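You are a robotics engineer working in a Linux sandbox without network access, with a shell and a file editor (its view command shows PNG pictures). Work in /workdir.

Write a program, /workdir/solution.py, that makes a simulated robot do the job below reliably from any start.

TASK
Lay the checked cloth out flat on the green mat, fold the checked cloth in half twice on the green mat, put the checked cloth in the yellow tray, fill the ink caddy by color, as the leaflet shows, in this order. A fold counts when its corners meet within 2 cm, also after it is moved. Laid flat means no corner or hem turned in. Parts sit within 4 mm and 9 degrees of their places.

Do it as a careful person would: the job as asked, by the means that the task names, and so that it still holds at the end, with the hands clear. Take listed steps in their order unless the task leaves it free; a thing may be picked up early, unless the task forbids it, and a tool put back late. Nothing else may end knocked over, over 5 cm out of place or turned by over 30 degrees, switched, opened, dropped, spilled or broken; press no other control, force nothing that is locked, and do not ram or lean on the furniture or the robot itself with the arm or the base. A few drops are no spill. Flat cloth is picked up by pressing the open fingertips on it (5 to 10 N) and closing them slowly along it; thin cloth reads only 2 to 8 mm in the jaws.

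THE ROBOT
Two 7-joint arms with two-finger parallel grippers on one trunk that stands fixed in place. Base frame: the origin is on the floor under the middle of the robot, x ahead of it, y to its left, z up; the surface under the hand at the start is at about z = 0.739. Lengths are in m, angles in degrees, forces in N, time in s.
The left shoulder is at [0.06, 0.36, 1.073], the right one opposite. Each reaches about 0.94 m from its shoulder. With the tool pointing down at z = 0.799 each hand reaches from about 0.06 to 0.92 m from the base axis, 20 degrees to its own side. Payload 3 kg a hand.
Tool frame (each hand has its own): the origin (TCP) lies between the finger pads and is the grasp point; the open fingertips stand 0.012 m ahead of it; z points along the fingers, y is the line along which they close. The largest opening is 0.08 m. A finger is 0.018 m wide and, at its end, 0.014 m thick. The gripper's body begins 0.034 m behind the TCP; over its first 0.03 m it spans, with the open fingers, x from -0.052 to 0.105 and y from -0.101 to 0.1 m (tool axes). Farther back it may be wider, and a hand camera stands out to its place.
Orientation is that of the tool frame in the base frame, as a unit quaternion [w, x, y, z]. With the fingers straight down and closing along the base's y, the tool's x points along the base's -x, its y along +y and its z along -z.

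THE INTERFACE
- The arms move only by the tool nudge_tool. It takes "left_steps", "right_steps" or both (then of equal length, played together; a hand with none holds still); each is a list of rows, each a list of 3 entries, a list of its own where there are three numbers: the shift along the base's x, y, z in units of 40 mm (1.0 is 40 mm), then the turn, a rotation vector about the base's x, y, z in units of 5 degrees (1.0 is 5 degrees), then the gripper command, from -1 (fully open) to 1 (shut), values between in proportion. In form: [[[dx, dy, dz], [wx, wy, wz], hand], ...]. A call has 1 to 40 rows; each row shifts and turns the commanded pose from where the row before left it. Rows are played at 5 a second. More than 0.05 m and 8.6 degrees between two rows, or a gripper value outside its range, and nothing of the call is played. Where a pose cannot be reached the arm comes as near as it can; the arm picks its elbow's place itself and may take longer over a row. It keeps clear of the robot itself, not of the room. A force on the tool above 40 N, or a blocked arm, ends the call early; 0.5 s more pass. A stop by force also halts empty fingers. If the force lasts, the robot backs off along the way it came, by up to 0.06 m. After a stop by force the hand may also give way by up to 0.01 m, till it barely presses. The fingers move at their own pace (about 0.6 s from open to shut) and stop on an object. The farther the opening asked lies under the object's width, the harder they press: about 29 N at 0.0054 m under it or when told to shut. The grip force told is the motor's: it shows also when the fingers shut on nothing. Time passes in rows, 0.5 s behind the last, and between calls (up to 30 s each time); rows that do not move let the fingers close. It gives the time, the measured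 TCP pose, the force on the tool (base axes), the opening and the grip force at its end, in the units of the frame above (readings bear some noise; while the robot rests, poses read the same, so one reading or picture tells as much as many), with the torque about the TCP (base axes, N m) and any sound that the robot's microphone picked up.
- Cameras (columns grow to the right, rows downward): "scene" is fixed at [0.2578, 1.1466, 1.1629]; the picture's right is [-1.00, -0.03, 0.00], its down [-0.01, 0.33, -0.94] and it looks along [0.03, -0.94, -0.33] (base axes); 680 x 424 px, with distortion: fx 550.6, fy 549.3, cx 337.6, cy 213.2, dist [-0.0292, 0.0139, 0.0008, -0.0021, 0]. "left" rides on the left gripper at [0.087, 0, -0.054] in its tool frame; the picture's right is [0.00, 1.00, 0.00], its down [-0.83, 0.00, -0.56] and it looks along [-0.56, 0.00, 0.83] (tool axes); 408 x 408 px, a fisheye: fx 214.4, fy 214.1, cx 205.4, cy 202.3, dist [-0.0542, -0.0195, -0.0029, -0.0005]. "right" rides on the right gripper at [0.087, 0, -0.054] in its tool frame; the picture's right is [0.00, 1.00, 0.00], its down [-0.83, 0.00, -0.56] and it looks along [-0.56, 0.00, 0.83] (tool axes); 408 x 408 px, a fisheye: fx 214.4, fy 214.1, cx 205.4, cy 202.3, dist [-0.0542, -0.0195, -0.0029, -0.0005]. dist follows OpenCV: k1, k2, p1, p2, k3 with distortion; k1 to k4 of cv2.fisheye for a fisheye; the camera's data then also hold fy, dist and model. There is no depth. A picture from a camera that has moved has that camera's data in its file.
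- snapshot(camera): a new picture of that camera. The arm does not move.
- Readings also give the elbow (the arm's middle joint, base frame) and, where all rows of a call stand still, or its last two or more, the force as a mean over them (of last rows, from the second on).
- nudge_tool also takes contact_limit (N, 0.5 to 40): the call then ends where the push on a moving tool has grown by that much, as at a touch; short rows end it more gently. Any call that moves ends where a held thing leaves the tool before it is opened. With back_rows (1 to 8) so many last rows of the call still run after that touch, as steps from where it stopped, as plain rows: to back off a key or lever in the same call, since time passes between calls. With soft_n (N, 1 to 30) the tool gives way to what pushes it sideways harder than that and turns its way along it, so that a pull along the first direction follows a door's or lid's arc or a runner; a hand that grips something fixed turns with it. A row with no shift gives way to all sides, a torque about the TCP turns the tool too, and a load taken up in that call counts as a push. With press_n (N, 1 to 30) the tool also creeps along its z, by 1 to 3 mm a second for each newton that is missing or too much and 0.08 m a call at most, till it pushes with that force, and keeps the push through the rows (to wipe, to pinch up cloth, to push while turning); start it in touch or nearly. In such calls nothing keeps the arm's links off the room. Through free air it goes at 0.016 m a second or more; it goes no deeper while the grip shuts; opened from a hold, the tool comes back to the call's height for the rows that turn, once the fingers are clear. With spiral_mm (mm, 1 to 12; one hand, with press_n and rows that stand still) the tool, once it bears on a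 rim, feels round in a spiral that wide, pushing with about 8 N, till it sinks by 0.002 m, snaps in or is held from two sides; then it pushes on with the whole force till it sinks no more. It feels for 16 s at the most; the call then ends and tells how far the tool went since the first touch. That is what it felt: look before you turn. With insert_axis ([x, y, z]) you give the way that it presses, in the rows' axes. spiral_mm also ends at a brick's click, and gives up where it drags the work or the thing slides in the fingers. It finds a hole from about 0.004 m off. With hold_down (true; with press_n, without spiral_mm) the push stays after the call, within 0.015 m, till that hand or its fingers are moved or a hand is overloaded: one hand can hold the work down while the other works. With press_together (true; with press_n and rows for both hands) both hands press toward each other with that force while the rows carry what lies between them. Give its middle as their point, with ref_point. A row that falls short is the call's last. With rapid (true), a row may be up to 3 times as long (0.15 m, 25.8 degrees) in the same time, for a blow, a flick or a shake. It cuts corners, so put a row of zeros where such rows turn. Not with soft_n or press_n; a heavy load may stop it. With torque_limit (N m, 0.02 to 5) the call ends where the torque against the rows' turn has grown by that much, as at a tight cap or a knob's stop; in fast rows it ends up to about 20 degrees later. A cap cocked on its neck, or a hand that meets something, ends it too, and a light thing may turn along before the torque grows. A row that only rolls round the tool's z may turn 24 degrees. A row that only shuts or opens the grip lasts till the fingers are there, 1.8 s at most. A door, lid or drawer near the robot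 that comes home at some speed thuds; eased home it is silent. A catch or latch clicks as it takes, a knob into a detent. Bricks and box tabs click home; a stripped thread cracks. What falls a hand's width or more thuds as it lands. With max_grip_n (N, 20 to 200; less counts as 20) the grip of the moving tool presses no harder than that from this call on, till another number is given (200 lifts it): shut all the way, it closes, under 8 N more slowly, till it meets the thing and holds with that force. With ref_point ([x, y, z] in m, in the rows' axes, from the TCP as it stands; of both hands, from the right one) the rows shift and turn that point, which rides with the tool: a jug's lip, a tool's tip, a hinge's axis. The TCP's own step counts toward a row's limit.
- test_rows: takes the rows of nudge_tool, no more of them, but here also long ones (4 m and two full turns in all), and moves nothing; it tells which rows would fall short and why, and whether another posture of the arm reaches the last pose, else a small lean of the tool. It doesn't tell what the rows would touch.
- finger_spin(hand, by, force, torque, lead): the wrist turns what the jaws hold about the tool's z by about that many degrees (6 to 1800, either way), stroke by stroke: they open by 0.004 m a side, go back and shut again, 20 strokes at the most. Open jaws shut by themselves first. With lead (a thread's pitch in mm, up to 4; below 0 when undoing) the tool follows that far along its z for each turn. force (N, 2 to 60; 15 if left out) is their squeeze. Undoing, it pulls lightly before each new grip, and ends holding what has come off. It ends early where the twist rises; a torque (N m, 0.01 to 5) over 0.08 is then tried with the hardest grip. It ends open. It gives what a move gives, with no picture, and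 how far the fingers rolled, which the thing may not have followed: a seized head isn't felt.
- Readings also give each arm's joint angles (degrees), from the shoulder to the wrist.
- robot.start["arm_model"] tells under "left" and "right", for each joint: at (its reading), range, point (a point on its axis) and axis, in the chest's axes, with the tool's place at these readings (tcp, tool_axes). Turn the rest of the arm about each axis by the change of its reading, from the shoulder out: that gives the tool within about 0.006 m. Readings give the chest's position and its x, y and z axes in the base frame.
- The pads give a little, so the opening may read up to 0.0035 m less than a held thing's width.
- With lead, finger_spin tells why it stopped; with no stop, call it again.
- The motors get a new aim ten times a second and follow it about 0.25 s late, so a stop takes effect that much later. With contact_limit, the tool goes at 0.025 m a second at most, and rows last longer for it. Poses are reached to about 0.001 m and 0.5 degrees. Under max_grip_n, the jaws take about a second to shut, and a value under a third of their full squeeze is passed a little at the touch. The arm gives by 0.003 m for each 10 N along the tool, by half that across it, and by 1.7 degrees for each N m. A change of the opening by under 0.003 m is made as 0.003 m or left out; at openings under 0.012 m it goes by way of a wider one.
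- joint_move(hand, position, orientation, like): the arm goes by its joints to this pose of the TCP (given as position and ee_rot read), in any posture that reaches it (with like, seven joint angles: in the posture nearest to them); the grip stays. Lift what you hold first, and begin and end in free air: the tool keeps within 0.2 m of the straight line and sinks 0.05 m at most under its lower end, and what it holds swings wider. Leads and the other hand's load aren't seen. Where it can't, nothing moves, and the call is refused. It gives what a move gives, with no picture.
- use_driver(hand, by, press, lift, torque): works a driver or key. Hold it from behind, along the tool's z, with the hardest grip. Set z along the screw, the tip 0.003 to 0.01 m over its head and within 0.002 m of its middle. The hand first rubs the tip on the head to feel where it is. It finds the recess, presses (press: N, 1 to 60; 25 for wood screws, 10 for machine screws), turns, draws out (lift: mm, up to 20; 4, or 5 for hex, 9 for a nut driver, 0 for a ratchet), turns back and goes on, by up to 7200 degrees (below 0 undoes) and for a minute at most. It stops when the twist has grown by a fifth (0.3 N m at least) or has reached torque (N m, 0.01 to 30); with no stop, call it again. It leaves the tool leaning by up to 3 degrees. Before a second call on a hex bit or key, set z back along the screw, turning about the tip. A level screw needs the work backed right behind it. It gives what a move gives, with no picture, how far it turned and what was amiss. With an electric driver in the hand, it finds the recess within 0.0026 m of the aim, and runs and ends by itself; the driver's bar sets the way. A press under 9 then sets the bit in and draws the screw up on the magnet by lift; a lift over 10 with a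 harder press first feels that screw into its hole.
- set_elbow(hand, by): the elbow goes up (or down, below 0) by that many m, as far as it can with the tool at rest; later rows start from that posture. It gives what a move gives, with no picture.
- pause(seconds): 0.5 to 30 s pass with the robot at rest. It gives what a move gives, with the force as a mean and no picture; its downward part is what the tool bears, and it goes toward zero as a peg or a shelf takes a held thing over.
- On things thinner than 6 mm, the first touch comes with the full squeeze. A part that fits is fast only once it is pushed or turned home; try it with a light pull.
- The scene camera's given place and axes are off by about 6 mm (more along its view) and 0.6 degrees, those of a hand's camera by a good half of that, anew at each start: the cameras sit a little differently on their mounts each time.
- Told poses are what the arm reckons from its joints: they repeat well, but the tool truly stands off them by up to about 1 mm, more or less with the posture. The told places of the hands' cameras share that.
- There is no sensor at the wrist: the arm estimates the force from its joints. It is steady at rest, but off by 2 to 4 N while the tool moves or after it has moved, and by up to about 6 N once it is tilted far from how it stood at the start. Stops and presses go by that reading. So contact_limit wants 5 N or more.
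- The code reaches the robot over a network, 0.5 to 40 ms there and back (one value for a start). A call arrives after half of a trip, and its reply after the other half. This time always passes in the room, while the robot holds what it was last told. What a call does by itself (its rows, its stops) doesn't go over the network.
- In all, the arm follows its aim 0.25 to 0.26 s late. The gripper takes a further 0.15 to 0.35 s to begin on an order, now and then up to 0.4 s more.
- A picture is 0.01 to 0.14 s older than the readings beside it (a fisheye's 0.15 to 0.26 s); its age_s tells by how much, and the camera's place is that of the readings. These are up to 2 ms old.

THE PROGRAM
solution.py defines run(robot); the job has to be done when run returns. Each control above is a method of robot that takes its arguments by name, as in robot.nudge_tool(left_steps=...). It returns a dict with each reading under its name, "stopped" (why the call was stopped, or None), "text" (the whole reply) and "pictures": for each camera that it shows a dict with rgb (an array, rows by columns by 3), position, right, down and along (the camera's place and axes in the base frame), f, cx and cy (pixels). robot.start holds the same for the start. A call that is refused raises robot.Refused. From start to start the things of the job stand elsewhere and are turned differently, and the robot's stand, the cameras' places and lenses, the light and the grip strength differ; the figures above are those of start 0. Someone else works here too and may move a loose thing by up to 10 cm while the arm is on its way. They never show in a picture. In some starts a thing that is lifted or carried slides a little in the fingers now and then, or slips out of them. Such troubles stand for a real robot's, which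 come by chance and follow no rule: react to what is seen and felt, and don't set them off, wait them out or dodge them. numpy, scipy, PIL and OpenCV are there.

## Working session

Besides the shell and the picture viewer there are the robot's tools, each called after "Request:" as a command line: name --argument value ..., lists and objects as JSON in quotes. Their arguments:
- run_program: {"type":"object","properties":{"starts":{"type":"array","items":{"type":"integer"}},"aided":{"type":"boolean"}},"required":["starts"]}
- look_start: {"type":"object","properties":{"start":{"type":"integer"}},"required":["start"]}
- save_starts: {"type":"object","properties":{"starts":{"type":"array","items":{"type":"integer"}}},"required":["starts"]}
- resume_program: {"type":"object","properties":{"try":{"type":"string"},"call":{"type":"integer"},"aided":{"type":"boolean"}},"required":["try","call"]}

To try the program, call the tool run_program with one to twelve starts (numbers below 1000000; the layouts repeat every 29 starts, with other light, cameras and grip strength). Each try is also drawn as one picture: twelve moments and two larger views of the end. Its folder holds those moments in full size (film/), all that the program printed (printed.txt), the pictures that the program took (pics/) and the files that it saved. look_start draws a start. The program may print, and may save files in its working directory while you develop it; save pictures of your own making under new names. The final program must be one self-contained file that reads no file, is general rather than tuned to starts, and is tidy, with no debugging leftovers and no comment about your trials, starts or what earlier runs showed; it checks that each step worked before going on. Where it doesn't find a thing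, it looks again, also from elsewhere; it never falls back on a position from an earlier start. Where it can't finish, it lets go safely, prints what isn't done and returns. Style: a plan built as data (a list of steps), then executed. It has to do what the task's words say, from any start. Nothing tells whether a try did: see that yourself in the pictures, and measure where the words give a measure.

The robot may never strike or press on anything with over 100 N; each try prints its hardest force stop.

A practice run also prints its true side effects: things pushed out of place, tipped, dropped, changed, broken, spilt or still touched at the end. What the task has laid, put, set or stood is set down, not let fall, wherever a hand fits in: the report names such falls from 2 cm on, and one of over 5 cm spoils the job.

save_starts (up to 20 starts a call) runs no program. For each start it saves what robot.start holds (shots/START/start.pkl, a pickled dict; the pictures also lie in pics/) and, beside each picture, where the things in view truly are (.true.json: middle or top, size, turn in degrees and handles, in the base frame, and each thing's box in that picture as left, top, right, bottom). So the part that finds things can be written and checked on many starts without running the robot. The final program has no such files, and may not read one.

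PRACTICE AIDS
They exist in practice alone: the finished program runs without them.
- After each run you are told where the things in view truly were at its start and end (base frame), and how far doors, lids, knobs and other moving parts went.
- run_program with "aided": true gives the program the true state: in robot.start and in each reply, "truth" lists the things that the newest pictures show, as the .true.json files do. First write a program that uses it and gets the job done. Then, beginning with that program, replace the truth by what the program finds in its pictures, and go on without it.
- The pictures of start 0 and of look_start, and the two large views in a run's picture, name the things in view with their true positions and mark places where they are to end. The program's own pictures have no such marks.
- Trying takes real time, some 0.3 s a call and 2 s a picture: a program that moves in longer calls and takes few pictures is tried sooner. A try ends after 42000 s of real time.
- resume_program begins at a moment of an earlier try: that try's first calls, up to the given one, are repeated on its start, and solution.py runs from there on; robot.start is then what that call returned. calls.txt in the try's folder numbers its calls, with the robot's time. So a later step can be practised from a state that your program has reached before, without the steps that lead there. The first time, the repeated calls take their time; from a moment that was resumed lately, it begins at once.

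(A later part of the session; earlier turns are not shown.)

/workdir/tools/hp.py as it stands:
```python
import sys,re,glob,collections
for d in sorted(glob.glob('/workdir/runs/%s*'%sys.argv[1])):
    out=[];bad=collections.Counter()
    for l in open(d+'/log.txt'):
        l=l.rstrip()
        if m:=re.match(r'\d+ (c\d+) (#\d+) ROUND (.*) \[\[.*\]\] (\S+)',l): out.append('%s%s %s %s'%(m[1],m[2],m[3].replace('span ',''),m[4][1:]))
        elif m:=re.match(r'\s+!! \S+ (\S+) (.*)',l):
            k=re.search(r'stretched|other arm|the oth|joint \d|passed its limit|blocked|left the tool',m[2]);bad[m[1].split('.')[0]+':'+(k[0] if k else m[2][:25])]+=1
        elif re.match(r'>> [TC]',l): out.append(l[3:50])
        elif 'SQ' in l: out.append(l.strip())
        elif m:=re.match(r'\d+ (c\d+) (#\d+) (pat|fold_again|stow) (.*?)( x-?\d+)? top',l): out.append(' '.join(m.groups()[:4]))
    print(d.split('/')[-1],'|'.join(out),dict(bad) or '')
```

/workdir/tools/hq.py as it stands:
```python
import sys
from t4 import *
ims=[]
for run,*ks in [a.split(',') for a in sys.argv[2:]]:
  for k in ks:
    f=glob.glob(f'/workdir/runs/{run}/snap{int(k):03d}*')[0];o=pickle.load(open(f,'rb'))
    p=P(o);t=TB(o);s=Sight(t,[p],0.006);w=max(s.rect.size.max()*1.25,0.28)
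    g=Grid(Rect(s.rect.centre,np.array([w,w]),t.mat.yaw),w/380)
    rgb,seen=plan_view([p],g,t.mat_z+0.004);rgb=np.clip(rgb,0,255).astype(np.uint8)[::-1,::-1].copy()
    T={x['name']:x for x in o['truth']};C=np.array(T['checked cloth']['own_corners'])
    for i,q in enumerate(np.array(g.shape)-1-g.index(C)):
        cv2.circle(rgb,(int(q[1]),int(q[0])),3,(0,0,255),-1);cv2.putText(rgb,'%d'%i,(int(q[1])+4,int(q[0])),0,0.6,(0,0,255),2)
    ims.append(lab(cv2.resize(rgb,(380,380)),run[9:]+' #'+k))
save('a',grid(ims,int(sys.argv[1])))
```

Request:
run_program --starts '[4,15,33,44,62,73,20,49]' --aided true

```text
start 4: the program ran to its end; ended at 523 s after 297 calls; force stops 0; side effects: none; picture: runs/169_start4/film.png
truly, at the start (base frame, m): checked cloth middle [0.459, 0.283, 0.761], its own corners [[0.43, 0.4, 0.743], [0.415, 0.201, 0.745], [0.528, 0.315, 0.743], [0.445, 0.331, 0.752]], 25% lying open; green mat top [0.61, -0.038, 0.744], turned -83.0 degrees; yellow tray top [0.729, 0.317, 0.746], turned -102.0 degrees; pink ink cube middle [0.5, -0.355, 0.753], turned -6.0 degrees; pink dauber middle [0.592, -0.385, 0.768], turned -74.0 degrees; pink ink refill middle [0.61, -0.32, 0.772], turned -174.0 degrees; yellow ink cube middle [0.474, -0.425, 0.753], turned 15.0 degrees; yellow dauber middle [0.569, -0.329, 0.768], turned -80.0 degrees; yellow ink refill middle [0.499, -0.478, 0.772], turned 162.0 degrees; blue ink cube middle [0.558, -0.269, 0.753], turned 104.0 degrees; blue dauber middle [0.641, -0.384, 0.768], turned 95.0 degrees; blue ink refill middle [0.518, -0.402, 0.772], turned 6.0 degrees; oak ink caddy middle [0.744, -0.349, 0.753], turned -83.0 degrees; yellow tray middle [0.729, 0.317, 0.756], turned -102.0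 degrees; folded blue baby t-shirt middle [0.537, 0.552, 0.771]; folded blue baby t-shirt middle [0.532, 0.546, 0.752]
truly, at the end (base frame, m): checked cloth middle [0.732, 0.32, 0.758], its own corners [[0.646, 0.268, 0.747], [0.655, 0.27, 0.749], [0.655, 0.265, 0.751], [0.648, 0.276, 0.756]], 25% lying open; green mat top [0.61, -0.038, 0.744], turned -83.0 degrees; yellow tray top [0.729, 0.317, 0.746], turned -102.0 degrees; pink ink cube middle [0.5, -0.355, 0.753], turned -6.0 degrees; pink dauber middle [0.592, -0.385, 0.768], turned -74.0 degrees; pink ink refill middle [0.61, -0.32, 0.772], turned -174.0 degrees; yellow ink cube middle [0.474, -0.425, 0.753], turned 15.0 degrees; yellow dauber middle [0.569, -0.329, 0.768], turned -80.0 degrees; yellow ink refill middle [0.499, -0.478, 0.772], turned 162.0 degrees; blue ink cube middle [0.558, -0.269, 0.753], turned 104.0 degrees; blue dauber middle [0.641, -0.384, 0.768], turned 95.0 degrees; blue ink refill middle [0.518, -0.402, 0.772], turned 6.0 degrees; folded blue baby t-shirt middle [0.537, 0.552, 0.771]; folded blue baby t-shirt middle [0.532, 0.546, 0.752]; yellow tray middle [0.729, 0.317, 0.756], turned -102.0 degrees

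start 15: the program ran to its end; ended at 448 s after 273 calls; force stops 0; side effects: none; picture: runs/169_start15/film.png
truly, at the start (base frame, m): checked cloth middle [0.547, 0.201, 0.765], its own corners [[0.527, 0.331, 0.75], [0.519, 0.13, 0.749], [0.642, 0.208, 0.747], [0.578, 0.262, 0.747]], 26% lying open; green mat top [0.688, -0.1, 0.749], turned -86.0 degrees; yellow tray top [0.824, 0.239, 0.751], turned -95.0 degrees; pink ink cube middle [0.557, -0.442, 0.757], turned 174.0 degrees; pink dauber middle [0.677, -0.5, 0.773], turned -111.0 degrees; pink ink refill middle [0.663, -0.362, 0.777], turned -86.0 degrees; yellow ink cube middle [0.575, -0.513, 0.757], turned -66.0 degrees; yellow dauber middle [0.609, -0.378, 0.773], turned -64.0 degrees; yellow ink refill middle [0.675, -0.407, 0.777], turned -60.0 degrees; blue ink cube middle [0.546, -0.364, 0.757], turned -92.0 degrees; blue dauber middle [0.627, -0.434, 0.773], turned -62.0 degrees; blue ink refill middle [0.638, -0.322, 0.777], turned -125.0 degrees; yellow tray middle [0.824, 0.239, 0.761], turned -95.0 degrees
truly, at the end (base frame, m): checked cloth middle [0.561, -0.107, 0.755], its own corners [[0.455, -0.133, 0.752], [0.45, -0.106, 0.738], [0.478, -0.107, 0.75], [0.481, -0.108, 0.751]], 29% lying open; green mat top [0.688, -0.1, 0.749], turned -86.0 degrees; yellow tray top [0.824, 0.239, 0.751], turned -95.0 degrees; pink ink cube middle [0.557, -0.442, 0.757], turned 174.0 degrees; pink dauber middle [0.677, -0.5, 0.773], turned -111.0 degrees; pink ink refill middle [0.663, -0.362, 0.777], turned -86.0 degrees; yellow ink cube middle [0.575, -0.513, 0.757], turned -66.0 degrees; yellow dauber middle [0.609, -0.378, 0.773], turned -64.0 degrees; yellow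 ink refill middle [0.675, -0.407, 0.777], turned -60.0 degrees; blue ink cube middle [0.546, -0.364, 0.757], turned -92.0 degrees; blue dauber middle [0.627, -0.434, 0.773], turned -62.0 degrees; blue ink refill middle [0.638, -0.322, 0.777], turned -125.0 degrees; folded blue baby t-shirt middle [0.645, 0.493, 0.775]; folded blue baby t-shirt middle [0.64, 0.486, 0.756]

start 33: the program ran to its end; ended at 490 s after 262 calls; force stops 0; side effects: none; picture: runs/169_start33/film.png
truly, at the start (base frame, m): checked cloth middle [0.459, 0.283, 0.761], its own corners [[0.43, 0.4, 0.743], [0.415, 0.201, 0.745], [0.528, 0.315, 0.743], [0.445, 0.331, 0.752]], 25% lying open; green mat top [0.61, -0.038, 0.744], turned -83.0 degrees; yellow tray top [0.729, 0.317, 0.746], turned -102.0 degrees; pink ink cube middle [0.5, -0.355, 0.753], turned -6.0 degrees; pink dauber middle [0.592, -0.385, 0.768], turned -74.0 degrees; pink ink refill middle [0.61, -0.32, 0.772], turned -174.0 degrees; yellow ink cube middle [0.474, -0.425, 0.753], turned 15.0 degrees; yellow dauber middle [0.569, -0.329, 0.768], turned -80.0 degrees; yellow ink refill middle [0.499, -0.478, 0.772], turned 162.0 degrees; blue ink cube middle [0.558, -0.269, 0.753], turned 104.0 degrees; blue dauber middle [0.641, -0.384, 0.768], turned 95.0 degrees; blue ink refill middle [0.518, -0.402, 0.772], turned 6.0 degrees; oak ink caddy middle [0.744, -0.349, 0.753], turned -83.0 degrees; yellow tray middle [0.729, 0.317, 0.756], turned -102.0 degrees; ink caddy leaflet middle [0.929, -0.032, 0.875], turned -89.0 degrees
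truly, at the end (base frame, m): checked cloth middle [0.604, -0.019, 0.747], its own corners [[0.657, 0.138, 0.747], [0.677, -0.151, 0.748], [0.693, -0.163, 0.745], [0.669, 0.136, 0.745]], 52% lying open; green mat top [0.61, -0.038, 0.744], turned -83.0 degrees; yellow tray top [0.729, 0.317, 0.746], turned -102.0 degrees; pink ink cube middle [0.5, -0.355, 0.753], turned -6.0 degrees; pink dauber middle [0.592, -0.385, 0.768], turned -74.0 degrees; pink ink refill middle [0.61, -0.32, 0.772], turned -174.0 degrees; yellow ink cube middle [0.474, -0.425, 0.753], turned 15.0 degrees; yellow dauber middle [0.569, -0.329, 0.768], turned -80.0 degrees; yellow ink refill middle [0.499, -0.478, 0.772], turned 162.0 degrees; blue ink cube middle [0.558, -0.269, 0.753], turned 104.0 degrees; blue dauber middle [0.641, -0.384, 0.768], turned 95.0 degrees; blue ink refill middle [0.518, -0.402, 0.772], turned 6.0 degrees; folded blue baby t-shirt middle [0.537, 0.552, 0.771]; folded blue baby t-shirt middle [0.532, 0.546, 0.752]; yellow tray middle [0.729, 0.317, 0.756], turned -102.0 degrees

start 44: the program ran to its end; ended at 954 s after 514 calls; force stops 0; side effects: none; picture: runs/169_start44/film.png
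truly, at the start (base frame, m): checked cloth middle [0.547, 0.201, 0.765], its own corners [[0.527, 0.331, 0.75], [0.519, 0.13, 0.749], [0.642, 0.207, 0.747], [0.578, 0.262, 0.747]], 26% lying open; green mat top [0.688, -0.1, 0.749], turned -86.0 degrees; yellow tray top [0.824, 0.239, 0.751], turned -95.0 degrees; pink ink cube middle [0.557, -0.442, 0.757], turned 174.0 degrees; pink dauber middle [0.677, -0.501, 0.773], turned -111.0 degrees; pink ink refill middle [0.663, -0.362, 0.777], turned -86.0 degrees; yellow ink cube middle [0.575, -0.513, 0.757], turned -66.0 degrees; yellow dauber middle [0.609, -0.378, 0.773], turned -64.0 degrees; yellow ink refill middle [0.675, -0.407, 0.777], turned -60.0 degrees; blue ink cube middle [0.546, -0.364, 0.757], turned -92.0 degrees; blue dauber middle [0.627, -0.434, 0.773], turned -62.0 degrees; blue ink refill middle [0.638, -0.322, 0.777], turned -125.0 degrees; yellow tray middle [0.824, 0.239, 0.761], turned -95.0 degrees; folded blue baby t-shirt middle [0.645, 0.493, 0.775]; folded blue baby t-shirt middle [0.64, 0.486, 0.756]; oak ink caddy middle [0.806, -0.418, 0.758], turned -86.0 degrees
truly, at the end (base frame, m): checked cloth middle [0.569, -0.111, 0.753], its own corners [[0.481, -0.093, 0.747], [0.477, -0.141, 0.753], [0.465, -0.104, 0.745], [0.473, -0.131, 0.75]], 28% lying open; green mat top [0.688, -0.1, 0.749], turned -86.0 degrees; yellow tray top [0.824, 0.239, 0.751], turned -95.0 degrees; pink ink cube middle [0.557, -0.442, 0.757], turned 174.0 degrees; pink dauber middle [0.677, -0.501, 0.773], turned -111.0 degrees; pink ink refill middle [0.663, -0.362, 0.777], turned -86.0 degrees; yellow ink cube middle [0.575, -0.513, 0.757], turned -66.0 degrees; yellow dauber middle [0.609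, -0.378, 0.773], turned -64.0 degrees; yellow ink refill middle [0.675, -0.407, 0.777], turned -60.0 degrees; blue ink cube middle [0.546, -0.364, 0.757], turned -92.0 degrees; blue dauber middle [0.627, -0.434, 0.773], turned -62.0 degrees; blue ink refill middle [0.638, -0.322, 0.777], turned -125.0 degrees; folded blue baby t-shirt middle [0.645, 0.493, 0.775]; folded blue baby t-shirt middle [0.64, 0.486, 0.756]

start 62: the program ran to its end; ended at 519 s after 294 calls; force stops 0; side effects: none; picture: runs/169_start62/film.png
truly, at the start (base frame, m): checked cloth middle [0.459, 0.283, 0.761], its own corners [[0.43, 0.4, 0.743], [0.415, 0.201, 0.745], [0.528, 0.315, 0.743], [0.445, 0.331, 0.752]], 25% lying open; green mat top [0.61, -0.038, 0.744], turned -83.0 degrees; yellow tray top [0.729, 0.317, 0.746], turned -102.0 degrees; pink ink cube middle [0.5, -0.355, 0.753], turned -6.0 degrees; pink dauber middle [0.592, -0.385, 0.768], turned -74.0 degrees; pink ink refill middle [0.61, -0.32, 0.772], turned -174.0 degrees; yellow ink cube middle [0.474, -0.425, 0.753], turned 15.0 degrees; yellow dauber middle [0.569, -0.329, 0.768], turned -80.0 degrees; yellow ink refill middle [0.499, -0.478, 0.772], turned 162.0 degrees; blue ink cube middle [0.558, -0.269, 0.753], turned 104.0 degrees; blue dauber middle [0.641, -0.384, 0.768], turned 95.0 degrees; blue ink refill middle [0.518, -0.402, 0.772], turned 6.0 degrees; oak ink caddy middle [0.744, -0.349, 0.753], turned -83.0 degrees; yellow tray middle [0.729, 0.317, 0.756], turned -102.0 degrees
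truly, at the end (base frame, m): checked cloth middle [0.735, 0.317, 0.754], its own corners [[0.642, 0.269, 0.747], [0.655, 0.265, 0.749], [0.657, 0.264, 0.751], [0.649, 0.274, 0.751]], 25% lying open; green mat top [0.61, -0.038, 0.744], turned -83.0 degrees; yellow tray top [0.729, 0.317, 0.746], turned -102.0 degrees; pink ink cube middle [0.5, -0.355, 0.753], turned -6.0 degrees; pink dauber middle [0.592, -0.385, 0.768], turned -74.0 degrees; pink ink refill middle [0.61, -0.32, 0.772], turned -174.0 degrees; yellow ink cube middle [0.474, -0.425, 0.753], turned 15.0 degrees; yellow dauber middle [0.569, -0.329, 0.768], turned -80.0 degrees; yellow ink refill middle [0.499, -0.478, 0.772], turned 162.0 degrees; blue ink cube middle [0.558, -0.269, 0.753], turned 104.0 degrees; blue dauber middle [0.641, -0.384, 0.768], turned 95.0 degrees; blue ink refill middle [0.518, -0.402, 0.772], turned 6.0 degrees; folded blue baby t-shirt middle [0.537, 0.552, 0.771]; folded blue baby t-shirt middle [0.532, 0.546, 0.752]; yellow tray middle [0.729, 0.317, 0.756], turned -102.0 degrees

start 73: the program ran to its end; ended at 480 s after 281 calls; force stops 0; side effects: none; picture: runs/169_start73/film.png
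truly, at the start (base frame, m): checked cloth middle [0.547, 0.201, 0.765], its own corners [[0.527, 0.331, 0.75], [0.519, 0.13, 0.749], [0.642, 0.207, 0.747], [0.578, 0.262, 0.747]], 26% lying open; green mat top [0.688, -0.1, 0.749], turned -86.0 degrees; yellow tray top [0.824, 0.239, 0.751], turned -95.0 degrees; pink ink cube middle [0.557, -0.442, 0.757], turned 174.0 degrees; pink dauber middle [0.677, -0.501, 0.773], turned -111.0 degrees; pink ink refill middle [0.663, -0.362, 0.777], turned -86.0 degrees; yellow ink cube middle [0.575, -0.513, 0.757], turned -66.0 degrees; yellow dauber middle [0.609, -0.378, 0.773], turned -64.0 degrees; yellow ink refill middle [0.675, -0.407, 0.777], turned -60.0 degrees; blue ink cube middle [0.546, -0.364, 0.757], turned -92.0 degrees; blue dauber middle [0.627, -0.434, 0.773], turned -62.0 degrees; blue ink refill middle [0.638, -0.322, 0.777], turned -125.0 degrees; oak ink caddy middle [0.806, -0.418, 0.758], turned -86.0 degrees; yellow tray middle [0.824, 0.239, 0.761], turned -95.0 degrees
truly, at the end (base frame, m): checked cloth middle [0.831, 0.243, 0.759], its own corners [[0.763, 0.179, 0.752], [0.765, 0.181, 0.754], [0.756, 0.184, 0.752], [0.76, 0.19, 0.751]], 25% lying open; green mat top [0.688, -0.1, 0.749], turned -86.0 degrees; yellow tray top [0.824, 0.239, 0.751], turned -95.0 degrees; pink ink cube middle [0.557, -0.442, 0.757], turned 174.0 degrees; pink dauber middle [0.677, -0.501, 0.773], turned -111.0 degrees; pink ink refill middle [0.663, -0.362, 0.777], turned -86.0 degrees; yellow ink cube middle [0.575, -0.513, 0.757], turned -66.0 degrees; yellow dauber middle [0.609, -0.378, 0.773], turned -64.0 degrees; yellow ink refill middle [0.675, -0.407, 0.777], turned -60.0 degrees; blue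 ink cube middle [0.546, -0.364, 0.757], turned -92.0 degrees; blue dauber middle [0.627, -0.434, 0.773], turned -62.0 degrees; blue ink refill middle [0.638, -0.322, 0.777], turned -125.0 degrees; folded blue baby t-shirt middle [0.645, 0.493, 0.775]; folded blue baby t-shirt middle [0.64, 0.486, 0.756]

start 20: the program ran to its end; ended at 245 s after 121 calls; force stops 4, the hardest at 59 N; side effects: ink cloth on the floor; picture: runs/169_start20/film.png
truly, at the start (base frame, m): checked cloth middle [0.365, -0.148, 0.772], its own corners [[0.359, -0.089, 0.749], [0.354, -0.134, 0.746], [0.391, -0.185, 0.747], [0.411, -0.096, 0.746]], 22% lying open; green mat top [0.472, -0.456, 0.747], turned -86.0 degrees; yellow tray top [0.594, -0.098, 0.749], turned -84.0 degrees; pink ink cube middle [0.314, -0.757, 0.756], turned 128.0 degrees; pink dauber middle [0.401, -0.723, 0.771], turned -113.0 degrees; pink ink refill middle [0.326, -0.813, 0.775], turned 95.0 degrees; yellow ink cube middle [0.376, -0.866, 0.756], turned -80.0 degrees; yellow dauber middle [0.467, -0.869, 0.771], turned 129.0 degrees; yellow ink refill middle [0.474, -0.804, 0.775], turned 166.0 degrees; blue ink cube middle [0.314, -0.697, 0.756], turned 89.0 degrees; blue dauber middle [0.461, -0.751, 0.771], turned -101.0 degrees; blue ink refill middle [0.33, -0.9, 0.775], turned 113.0 degrees; folded blue baby t-shirt middle [0.429, 0.137, 0.774]; folded blue baby t-shirt middle [0.424, 0.13, 0.755]; oak ink caddy middle [0.589, -0.774, 0.756], turned -86.0 degrees; ink caddy leaflet middle [0.809, -0.489, 0.878], turned -95.0 degrees
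truly, at the end (base frame, m): green mat top [0.472, -0.456, 0.747], turned -86.0 degrees; yellow tray top [0.594, -0.098, 0.749], turned -84.0 degrees; pink ink cube middle [0.314, -0.757, 0.756], turned 128.0 degrees; pink dauber middle [0.401, -0.723, 0.771], turned -113.0 degrees; pink ink refill middle [0.326, -0.813, 0.775], turned 95.0 degrees; yellow ink cube middle [0.376, -0.866, 0.756], turned -80.0 degrees; yellow dauber middle [0.467, -0.869, 0.771], turned 129.0 degrees; yellow ink refill middle [0.474, -0.804, 0.775], turned 166.0 degrees; blue ink cube middle [0.314, -0.697, 0.756], turned 89.0 degrees; blue dauber middle [0.461, -0.751, 0.771], turned -101.0 degrees; blue ink refill middle [0.33, -0.9, 0.775], turned 113.0 degrees; folded blue baby t-shirt middle [0.429, 0.137, 0.774]; folded blue baby t-shirt middle [0.424, 0.13, 0.755]; oak ink caddy middle [0.589, -0.774, 0.756], turned -86.0 degrees

start 49: the program ran to its end; ended at 568 s after 265 calls; force stops 25, the hardest at 75 N; side effects: ink cloth on the floor; picture: runs/169_start49/film.png
truly, at the start (base frame, m): checked cloth middle [0.365, -0.148, 0.772], its own corners [[0.359, -0.089, 0.749], [0.354, -0.134, 0.746], [0.391, -0.185, 0.747], [0.411, -0.096, 0.746]], 22% lying open; green mat top [0.472, -0.456, 0.747], turned -86.0 degrees; yellow tray top [0.594, -0.097, 0.749], turned -84.0 degrees; pink ink cube middle [0.315, -0.757, 0.756], turned 128.0 degrees; pink dauber middle [0.401, -0.723, 0.771], turned -113.0 degrees; pink ink refill middle [0.326, -0.813, 0.775], turned 95.0 degrees; yellow ink cube middle [0.376, -0.866, 0.756], turned -80.0 degrees; yellow dauber middle [0.467, -0.869, 0.771], turned 129.0 degrees; yellow ink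 refill middle [0.474, -0.804, 0.775], turned 166.0 degrees; blue ink cube middle [0.314, -0.697, 0.756], turned 89.0 degrees; blue dauber middle [0.461, -0.751, 0.771], turned -101.0 degrees; blue ink refill middle [0.33, -0.9, 0.775], turned 113.0 degrees; yellow tray middle [0.594, -0.097, 0.759], turned -84.0 degrees; folded blue baby t-shirt middle [0.429, 0.137, 0.774]; folded blue baby t-shirt middle [0.424, 0.13, 0.755]
truly, at the end (base frame, m): checked cloth middle [0.258, -0.551, 0.021], its own corners [[0.318, -0.576, 0.033], [0.277, -0.419, 0.038], [0.304, -0.559, 0.006], [0.37, -0.611, 0.016]], 27% lying open; green mat top [0.472, -0.456, 0.747], turned -86.0 degrees; yellow tray top [0.594, -0.097, 0.749], turned -84.0 degrees; pink ink cube middle [0.315, -0.757, 0.756], turned 128.0 degrees; pink dauber middle [0.401, -0.723, 0.771], turned -113.0 degrees; pink ink refill middle [0.326, -0.813, 0.775], turned 95.0 degrees; yellow ink cube middle [0.376, -0.866, 0.756], turned -80.0 degrees; yellow dauber middle [0.467, -0.869, 0.771], turned 129.0 degrees; yellow ink refill middle [0.474, -0.804, 0.775], turned 166.0 degrees; blue ink cube middle [0.314, -0.699, 0.756], turned 92.0 degrees; blue dauber middle [0.461, -0.751, 0.771], turned -101.0 degrees; blue ink refill middle [0.33, -0.9, 0.775], turned 113.0 degrees; folded blue baby t-shirt middle [0.429, 0.137, 0.774]; folded blue baby t-shirt middle [0.424, 0.13, 0.755]; oak ink caddy middle [0.59, -0.774, 0.756], turned -86.0 degrees
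```

```bash
cd /workdir; python3 tools/hp.py 169; for s in 15 33 44; do echo == $s; sed -n '/Done: lay/,$p' runs/169_start$s/log.txt | grep -v "Not done\|tilt\|follow" | cut -c1-125 | head -32; done
```

```text
169_start15 c44#13 comb .49|c58#16 comb .68|c73#19 comb .95|c92#25 pull .95|c109#29 pull .97|c126#33 squa .99|c186 #46 pat HALF [[-15,-5,-1],[-3,-2,0]]|c221 #56 fold_again ALL4 36 [[-16,19,2],[-19,24,3],[16,23,9]]|c255 #65 stow 2.7 ALL4 39 [[19,-3,-29],[19,-4,-30],[7,-35,-10]]|Trouble: the fingers did not catch all layers o|Trouble: the cloth is not to be seen 
169_start20 c43#13 comb .25|c58#16 comb .32|c75#19 comb .4|c92#22 comb .28|Trouble: the cloth is not to be seen|Trouble: the cloth is not to be seen|Trouble: the cloth is not to be seen|Trouble: the cloth is not to be seen {'_w:passed its limit': 4}
169_start33 c42#13 comb .38|c56#16 comb .47|c70#19 comb .51|c84#22 comb .77|c98#25 comb .86|c112#28 comb .84|c126#31 comb .78|c140#34 comb .85|c159#40 pull .84|c176#44 pull .88|c193#48 squa .92|c252 #61 pat HALF [[-12,3,2],[-14,14,3]] 
169_start4 c42#13 comb .38|c56#16 comb .49|c70#19 comb .51|c84#22 comb .89|c98#25 comb .94|c117#31 pull .95|c134#35 pull .99|c151#39 squa .99|c210 #52 pat HALF [[4,3,-2],[5,0,-2]]|c246 #62 fold_again ALL4 11 [[5,0,2],[-2,-6,7],[4,-5,-2]]|c291 #72 stow ALL4 14 [[1,-5,2],[-8,4,7],[-8,-4,-2]] 
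169_start44 c44#13 comb .47|c58#16 comb .76|c72#19 comb .72|c86#22 comb .7|c100#25 comb .81|c114#28 comb .81|c128#31 comb .75|c142#34 comb .72|c161#40 pull .8|c178#44 pull .72|Trouble: a hand cannot reach its goal|c206#51 comb .87|c220#54 comb .83|c234#57 comb .73|c248#60 comb .82|c262#63 comb .86|c276#66 comb .85|c290#69 comb .72|c304#72 comb .87|c323#78 pull .85|c340#82 pull .91|c357#86 squa .95|c417 #99 pat HALF [[13,-40,1],[-27,-11,9]]|c462 #111 fold_again ALL4 51 [[-25,-29,-2],[-6,-13,-2],[-43,-27,0]]|c496 #120 stow 2.0 ALL4 57 [[-13,46,0],[-1,18,-5],[-7,51,-26]]|Trouble: the fingers did not catch all layers o|Trouble: the cloth is not to be seen {'travel:stretched': 3}
169_start49 c43#13 comb .28|c58#16 comb .3|c73#19 comb .36|c88#22 comb .48|c103#25 comb .64|c122#28 comb .58|c140#31 comb .58|c158#34 comb .65|Trouble: the cloth does not open out|c184#41 comb .64|c200#44 comb .62|c217#47 comb .39|c233#50 comb .65|c250#53 comb .27|Trouble: a hand met something on its way|Trouble: the cloth is not to be seen {'_w:passed its limit': 24, 'land:passed its limit': 1}
169_start62 c42#13 comb .41|c56#16 comb .47|c70#19 comb .51|c84#22 comb .75|c98#25 comb .95|c117#31 pull .91|c134#35 pull .98|c151#39 squa .98|c210 #52 pat HALF [[14,0,-2],[14,0,-2]]|c246 #62 fold_again ALL4 17 [[-1,3,2],[-6,-8,2],[1,-13,-2]]|c288 #72 stow ALL4 16 [[2,-1,2],[-8,8,2],[-14,1,-2]] 
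169_start73 c42#13 comb .48|c56#16 comb .89|c70#19 comb .88|c84#22 comb .93|c103#28 pull .98|c120#32 pull .96|c137#36 squa .98|c197 #49 pat HALF [[-6,6,1],[-6,6,-3]]|c232 #59 fold_again ALL4 9 [[-3,-8,-1],[-5,-7,-3],[2,-2,-2]]|c275 #69 stow ALL4 11 [[-9,2,-2],[-6,9,-3],[-2,-2,-2]] 
== 15
>> Done: lay the cloth out flat on the mat
   sight [36, 37] at [12,32] size [294,295] yaw 0.0 area 0.97 gaps [4,5,6,1]
242 c146 #38 slide sides [296, 300, 292, 293] top 11 0.98
   sight [39, 40] at [-55,36] size [261,297] yaw -0.5 area 0.86 gaps [9,6,4,2]
270 c164 #41 take_overhang 1.9 sides [295, 299, 293, 283] top 29 0.97
284 c175 #43 take_overhang 1.9 2.0 sides [289, 283, 293, 281] top 36 0.96
296 c180 #45 lay_over HALF [[-14,-6,-1],[-4,-1,0]] top 22 0.52
314 c186 #46 pat HALF [[-15,-5,-1],[-3,-2,0]] top 17 0.52
   sight [47, 48] at [-2,33] size [152,292] yaw 0.8 area 0.50 gaps [6,1,3,3]
>> Done: fold the cloth in half
   hold right 90 0 -0.06 -10
   sight [49, 50] at [-2,32] size [152,292] yaw 1.3 area 0.50 gaps [6,1,3,4]
340 c202 #51 slide HALF [[-3,16,-4],[-3,4,-1]] top 17 0.53
   sight [52] at [-60,-53] size [250,154] yaw 1.2 area 0.43 gaps [1,4,2,6]
359 c215 #53 take_overhang 2.7 HALF [[2,18,13],[-3,4,-1]] top 43 0.51
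371 c220 #55 lay_over ALL4 36 [[-16,19,2],[-19,24,3],[16,23,9]] x768 top 31 0.28
371 c221 #56 fold_again ALL4 36 [[-16,19,2],[-19,24,3],[16,23,9]] x768 top 31 0.28
   sight [57] at [4,-55] size [159,160] yaw -1.2 area 0.29 gaps [7,4,0,8]
>> Done: fold the cloth in half again
   hold left -90 0 0.00 20
   sight [60] at [5,-55] size [159,161] yaw -1.4 area 0.29 gaps [6,4,1,8]
406 c239 #61 slide ALL4 36 [[22,-1,8],[28,-1,10],[2,-26,13]] x455 top 30 0.3
   sight [62] at [-118,1] size [159,155] yaw -44.2 area 0.26 gaps [3,1,43,6]
426 c253 #63 take_overhang 2.7 ALL4 39 [[19,-3,-29],[19,-4,-30],[7,-35,-10]] x467 top 43 0.28
426 c255 #65 stow 2.7 ALL4 39 [[19,-3,-29],[19,-4,-30],[7,-35,-10]] x467 top 43 0.28
>> Trouble: the fingers did not catch all layers of the cloth
>> Trouble: the cloth is not to be seen
   sight [68] at [-129,2] size [158,151] yaw -43.8 area 0.24 gaps [3,2,53,7]
   sight [69] at [-130,3] size [157,152] yaw -44.0 area 0.24 gaps [4,2,53,6]
   sight [70, 71] at [-131,1] size [159,150] yaw -41.8 area 0.24 gaps [3,1,55,10]
>> Done: take the hands clear
== 33
>> Done: lay the cloth out flat on the mat
   sight [51, 52] at [12,35] size [287,285] yaw -0.4 area 0.91 gaps [2,3,7,3]
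405 c213 #53 slide 11.5 11.8 sides [302, 295, 292, 298] top 6 0.96
   sight [54, 55] at [-53,22] size [266,299] yaw -1.9 area 0.88 gaps [2,2,9,0]
434 c231 #56 take_overhang 1.9 sides [291, 297, 292, 299] top 18 0.95
447 c242 #58 take_overhang 1.9 1.9 sides [291, 294, 283, 299] top 19 0.94
460 c247 #60 lay_over HALF [[-12,4,3],[-14,14,3]] top 14 0.53
477 c252 #61 pat HALF [[-12,3,2],[-14,14,3]] top 10 0.52
   sight [62, 63] at [-3,20] size [155,293] yaw -1.3 area 0.51 gaps [1,10,6,2]
   sight [64, 65] at [-3,20] size [159,296] yaw -1.5 area 0.52 gaps [2,12,5,3]
>> Done: take the hands clear
== 44
>> Done: lay the cloth out flat on the mat
   sight [89, 90] at [10,33] size [294,293] yaw -0.1 area 0.95 gaps [3,2,5,1]
731 c377 #91 slide 11.6 sides [301, 296, 291, 297] top 6 0.97
   sight [92, 93] at [-52,22] size [268,299] yaw -1.2 area 0.88 gaps [4,2,12,0]
759 c395 #94 take_overhang 1.9 sides [291, 295, 291, 297] top 23 0.97
774 c406 #96 take_overhang 1.9 1.9 sides [291, 293, 288, 297] top 23 0.96
786 c411 #98 lay_over HALF [[10,-41,1],[-26,-11,9]] top 17 0.53
804 c417 #99 pat HALF [[13,-40,1],[-27,-11,9]] top 16 0.53
   sight [100, 101] at [5,10] size [153,291] yaw -1.2 area 0.50 gaps [9,9,2,5]
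>> Done: fold the cloth in half
   hold right 90 0 -0.06 -10
   sight [102, 103] at [4,10] size [153,292] yaw -1.5 area 0.50 gaps [10,8,1,5]
831 c433 #104 slide HALF [[-36,-17,2],[-17,26,5]] top 14 0.53
   sight [105] at [-57,-55] size [257,155] yaw 2.8 area 0.44 gaps [5,5,3,12]
846 c443 #106 slide HALF [[-37,-14,2],[-14,27,-3]] top 14 0.52
   sight [107] at [-59,-54] size [253,154] yaw 0.8 area 0.43 gaps [5,3,1,11]
864 c456 #108 take_overhang 2.7 HALF [[-36,-15,2],[2,24,25]] top 35 0.52
877 c461 #110 lay_over ALL4 51 [[-25,-29,-2],[-6,-13,-2],[-43,-27,0]] x720 top 26 0.28
877 c462 #111 fold_again ALL4 51 [[-25,-29,-2],[-6,-13,-2],[-43,-27,0]] x720 top 26 0.28
   sight [112] at [1,-55] size [154,158] yaw -0.1 area 0.27 gaps [1,1,1,16]
>> Done: fold the cloth in half again
   hold left -90 0 0.00 20
   sight [115] at [1,-54] size [154,158] yaw -0.0 area 0.27 gaps [1,1,1,15]
912 c480 #116 slide ALL4 51 [[-3,39,-3],[-4,13,-2],[10,49,2]] x477 top 26 0.28
   sight [117] at [-116,-3] size [158,153] yaw -44.7 area 0.25 gaps [1,1,40,2]
932 c494 #118 take_overhang 2.0 ALL4 57 [[-13,46,0],[-1,18,-5],[-7,51,-26]] x472 top 26 0.27
932 c496 #120 stow 2.0 ALL4 57 [[-13,46,0],[-1,18,-5],[-7,51,-26]] x472 top 26 0.27
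>> Trouble: the fingers did not catch all layers of the cloth
>> Trouble: the cloth is not to be seen
   sight [123] at [-121,-4] size [158,151] yaw -43.8 area 0.25 gaps [1,1,45,1]
   sight [124] at [-121,-3] size [158,152] yaw -44.3 area 0.25 gaps [0,1,45,1]
   sight [125, 126] at [-124,-4] size [152,158] yaw 44.9 area 0.25 gaps [2,48,1,3]
```

```bash
cd /workdir && ls -d runs/*_start6 runs/*_start27 runs/*_start35 runs/*_start56 runs/*_start209 runs/*_start230 runs/*_start238 runs/*_start259 2>/dev/null | tr '\n' ' '; echo; grep -l -i "shirt\|laundry\|snag" exp/*.py | xargs wc -l; ls *.md *.txt 2>/dev/null
```

```text
runs/037_start27 runs/038_start27 runs/068_start6 runs/069_start27 runs/069_start6 runs/070_start27 runs/070_start6 runs/071_start6 runs/072_start27 runs/073_start6 runs/074_start6 runs/110_start27 runs/113_start27 runs/113_start6 runs/122_start230 runs/123_start230 runs/126_start238 runs/126_start259 runs/153_start27 runs/153_start6 runs/154_start6 runs/155_start6 runs/156_start6 runs/157_start6 
   4 exp/e35.py
  26 exp/e82.py
  30 total
```

```bash
cd /workdir && N=18 tools/hr.sh 9 169_start33 169_start44 169_start49; cat tools/hr.sh
```

```text
#!/bin/bash
# hr.sh cols run_start ... : plan views of the first picture of each look in heap runs
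cd /workdir/tools; c=$1; shift; A=""
for r in "$@"; do
  A="$A $r,$(grep -o 'sight \[[0-9]*' ../runs/$r/log.txt | tr -d 'sight [' | head -${N:-16} | paste -sd,)"
done
python3 hq.py $c $A; python3 -c "
from PIL import Image
i=Image.open('/workdir/v/a.png');k=1760/i.width;i.resize((1760,int(i.height*k)),Image.LANCZOS).save('/workdir/v/a.png')"Traceback (most recent call last):
  File "/workdir/tools/hq.py", line 7, in <module>
    p=P(o);t=TB(o);s=Sight(t,[p],0.006);w=max(s.rect.size.max()*1.25,0.28)
                     ~~~~~^^^^^^^^^^^^^
  File "/workdir/tools/sol.py", line 741, in __init__
    raise Trouble("the cloth is not to be seen")
sol.Trouble: the cloth is not to be seen
```

View /workdir/v/a.png

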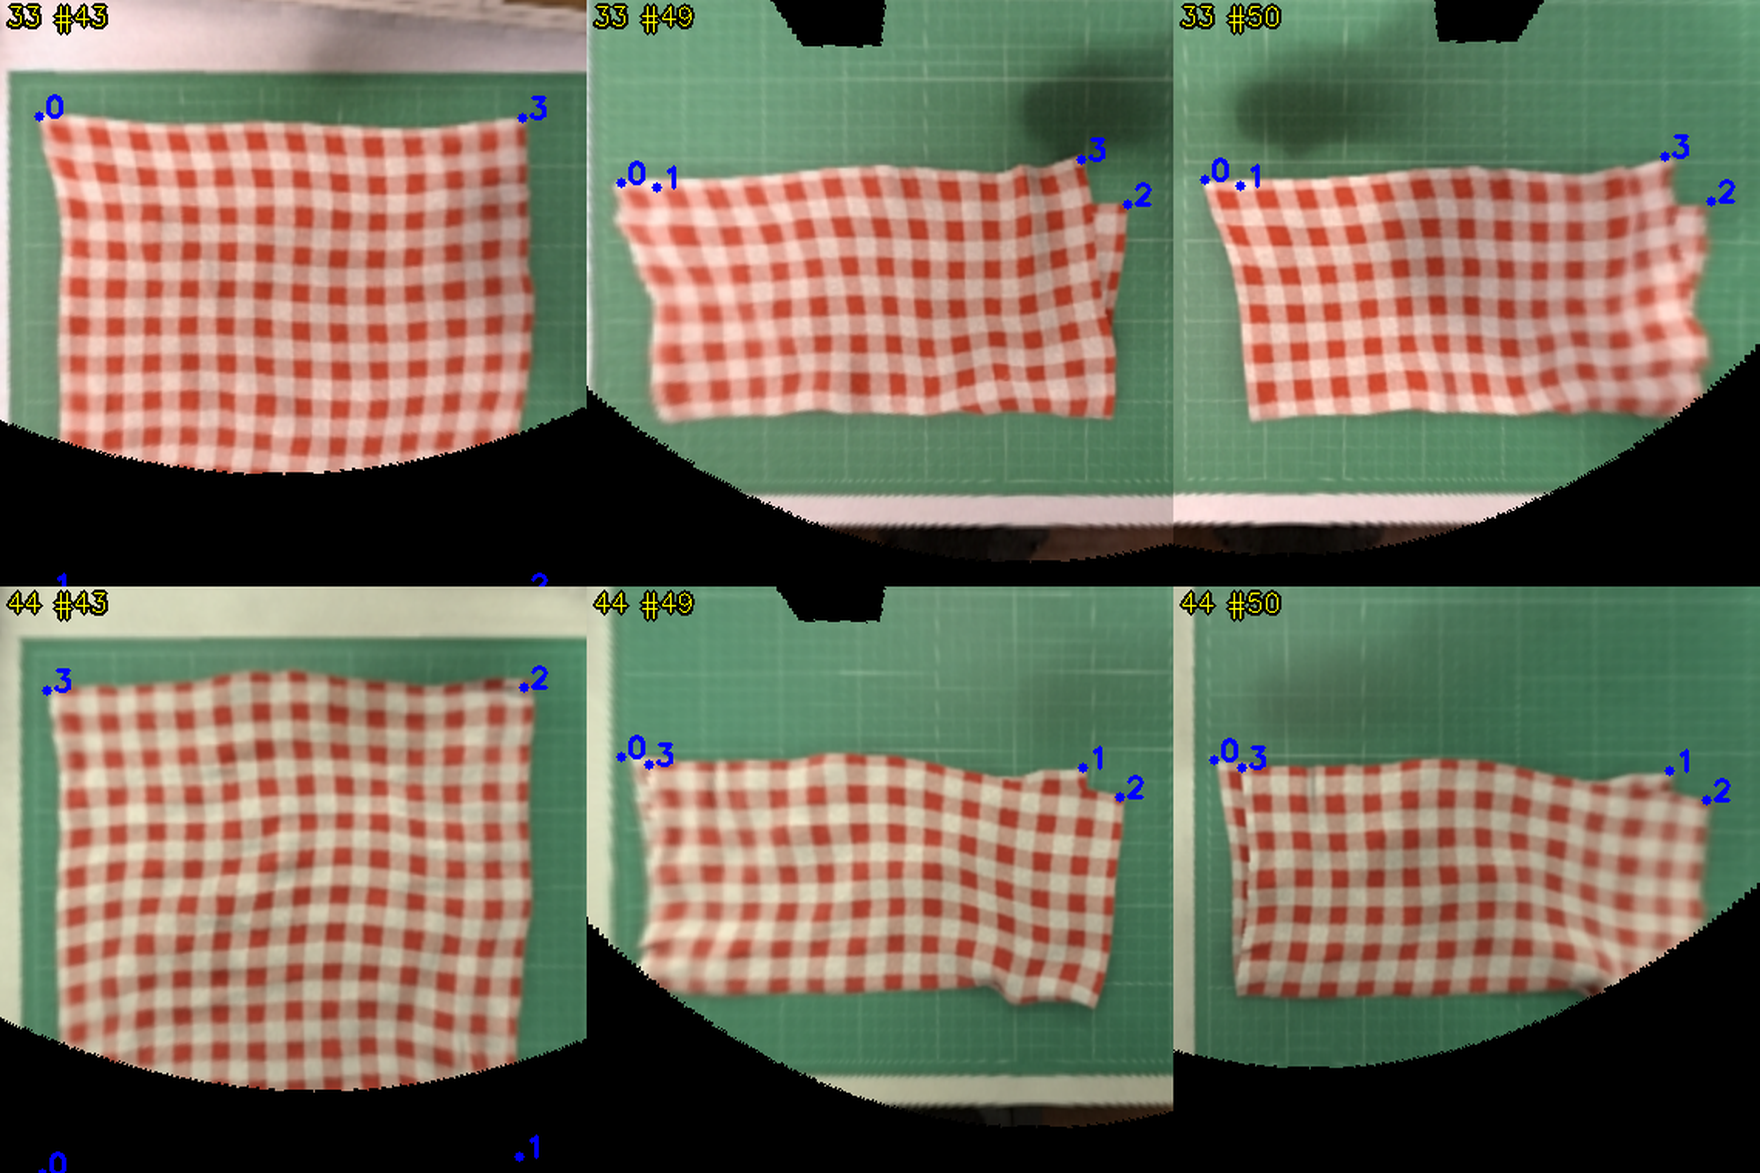

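```bash
cd /workdir && N=12 tools/hr.sh 8 169_start33 169_start44; cat exp/e82.py; grep -h -v "^survey\|Not done" runs/15[4-7]_start6/log.txt | cut -c1-170 | head -50
```

```text
def shirt(a):
    o=a.robot.snapshot(camera='left');C=np.array([x for x in o['truth'] if 'checked' in x['name']][0]['own_corners'])
    S=max([x for x in o['truth'] if 'shirt' in x['name']],key=lambda x:x['centre'][2]);return C,S
def run(robot):
    a=Arms(robot);t=Table(a);t.survey();c=Cloth(t);m=t.mat;f=c.fingers
    F=lambda h:np.round(a.state[h+'_contact_force']).astype(int).tolist()
    CC,S=shirt(a);C=CC[3]
    p=on_tips(C[:2]+[0,0.002],t.z+0.04,facing(-90,10))
    t.travel({'left':p.raised(0.015)},0.016,clearance=0.06)
    spot=CC[2][:2]+[-0.06,0.03];g={'right':on_tips(spot,t.z,t.leaning('right',[spot],90,25))}
    f.hover(g,0.05);f.pinch(g,0.05);a.glide({'right':a.pose('right').shifted([0.0,0,0.03])},0.05)
    a.touch_down('left',p.raised(-0.04));a.play({'left':[(a.pose('left'),0.016)]*12},press_n=24)
    def rep(tag):
        CC,S=shirt(a);log(tag,F('right'),F('left'),mm(CC[3]),mm(sorted(np.linalg.norm(S['corners']-CC[3],axis=1))),mm([a.opening(h) for h in HANDS]))
    def pull(N):
        for k in range(14):
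            if F('right')[1]>=N or a.glide({'right':a.pose('right').shifted([0,-0.008,0])},0.03): break
    pull(12);rep('pull')
    for o in (0.0,0.008,0.0,0.012,0.0):
        a.play({'left':[(a.pose('left'),o)]*6});rep('grip')
    a.glide({'left':a.pose('left').raised(0.012)},0.02)
    pull(33);rep('pull');a.picture('left')
    L=a.pose('left')
    for ax,amp in ((UP,35),([1,0,0],25),([0,1,0],15)):
        a.play({'left':[(L.turned(turn(ax,amp*np.sin(v)),L.tip),0.0) for v in np.linspace(0,2*np.pi,40)]});rep('tw')
    a.state=robot.pause(seconds=20);rep('wait');a.picture('left')
[424,58,767] [500,17,763] [[604,25,758],[541,107,772],[396,10,764],[462,-77,761]] 0.793
151.65430637692333 0.23457767555084452 [ 0.5048 -0.2723 -0.8192]
   !! 90.3 travel.move.glide right hand out of reach, approached as far as the arm can: row 21 (row 21: the arm would meet the other arm; s
   !! 91.0 travel.move.glide right hand out of reach, approached as far as the arm can: row 1 (row 1: the arm would meet the other arm; sho
   !! 91.8 travel.move.glide right hand out of reach, approached as far as the arm can: row 1 (row 1: the arm would meet the other arm; sho
[399,68,776] [482,47,768] [[578,84,757],[494,143,791],[385,14,765],[470,-54,761]] 0.815
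0 [8, -1, -18] [-7, -2, 33] None
1 [9, -1, -20] [-7, -2, 33] None
2 [7, -1, -17] [-6, 0, 29] None
3 [7, -2, -22] [-6, -1, 32] None
4 [4, -2, -20] [-4, -1, 31] None
5 [4, 0, -15] [-4, -2, 30] None
6 [5, -1, -18] [-4, -2, 33] None
7 [5, -2, -21] [-5, -1, 34] None
8 [5, -2, -22] [-6, -1, 35] None
9 [4, -2, -22] [-5, 0, 36] None
   !! 119.3 _w.run.glide stopped in row 2 (right hand): the force on the tool passed its limit at 40 N (the readings are from after the
10 [1, 2, -1] [0, 0, 0] stopped in row 2 (right hand): the force on the tool passed its limit at 40 N (the readings are from after the stop); the commanded pose is now th
[351,76,865] [365,147,851] [[353,58,815],[357,233,861],[341,232,889],[336,58,851]] 0.949
[566,449,773] [520,527,773] [[17,-2,10],[43,137,5],[-135,134,3],[-135,24,4]] 0.783
0.008 h9 False False [567,448,751] [567,448,751] [568,449,763] [-47,77,9] [47,137,143,191]
0.0 h9 False False [570,449,751] [570,451,751] [572,447,766] [-48,77,6] [45,136,141,191]
0.003 h9 False False [575,447,751] [574,462,753] [575,458,765] [-50,71,6] [46,135,139,187]
-0.003 h8 False False [578,459,751] [578,474,752] [580,468,765] [-55,67,6] [44,135,139,187]
-0.008 h7 False False [583,470,750] [582,483,752] [583,479,764] [-59,63,7] [45,133,139,187]
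0.012 h10 False False [586,479,752] [586,461,753] [585,461,764] [-52,68,7] [44,134,134,186]
72 c10 #1 pinch 2.4 sides [273, 302, 213, 298] top 31 0.83
pull [3, 15, 0] [-1, -6, 31] [559,425,759] [65,84,159,176] [16,2]
grip [3, 14, 0] [-4, -6, 31] [562,424,759] [61,109,158,176] [0,2]
grip [-1, 2, 0] [1, -1, 3] [556,415,767] [70,114,158,177] [8,2]
grip [-1, 2, 0] [0, -2, 5] [558,415,767] [68,115,159,178] [0,2]
grip [-1, 2, 0] [0, -1, 2] [556,415,767] [33,115,158,177] [12,2]
grip [-1, 2, 0] [0, -1, 3] [557,415,768] [68,115,158,178] [2,2]
pull [1, 15, 0] [-2, -9, 12] [540,330,781] [77,116,165,198] [2,2]
tw [0, 10, 1] [1, -5, 10] [541,325,783] [78,111,165,192] [0,2]
tw [0, 7, -1] [0, -5, 11] [540,322,784] [79,102,167,187] [0,2]
tw [0, 4, 0] [1, -4, 9] [539,318,785] [80,98,169,185] [0,2]
wait [0, 4, 0] [1, -4, 9] [539,318,785] [80,98,169,185] [0,2]
```

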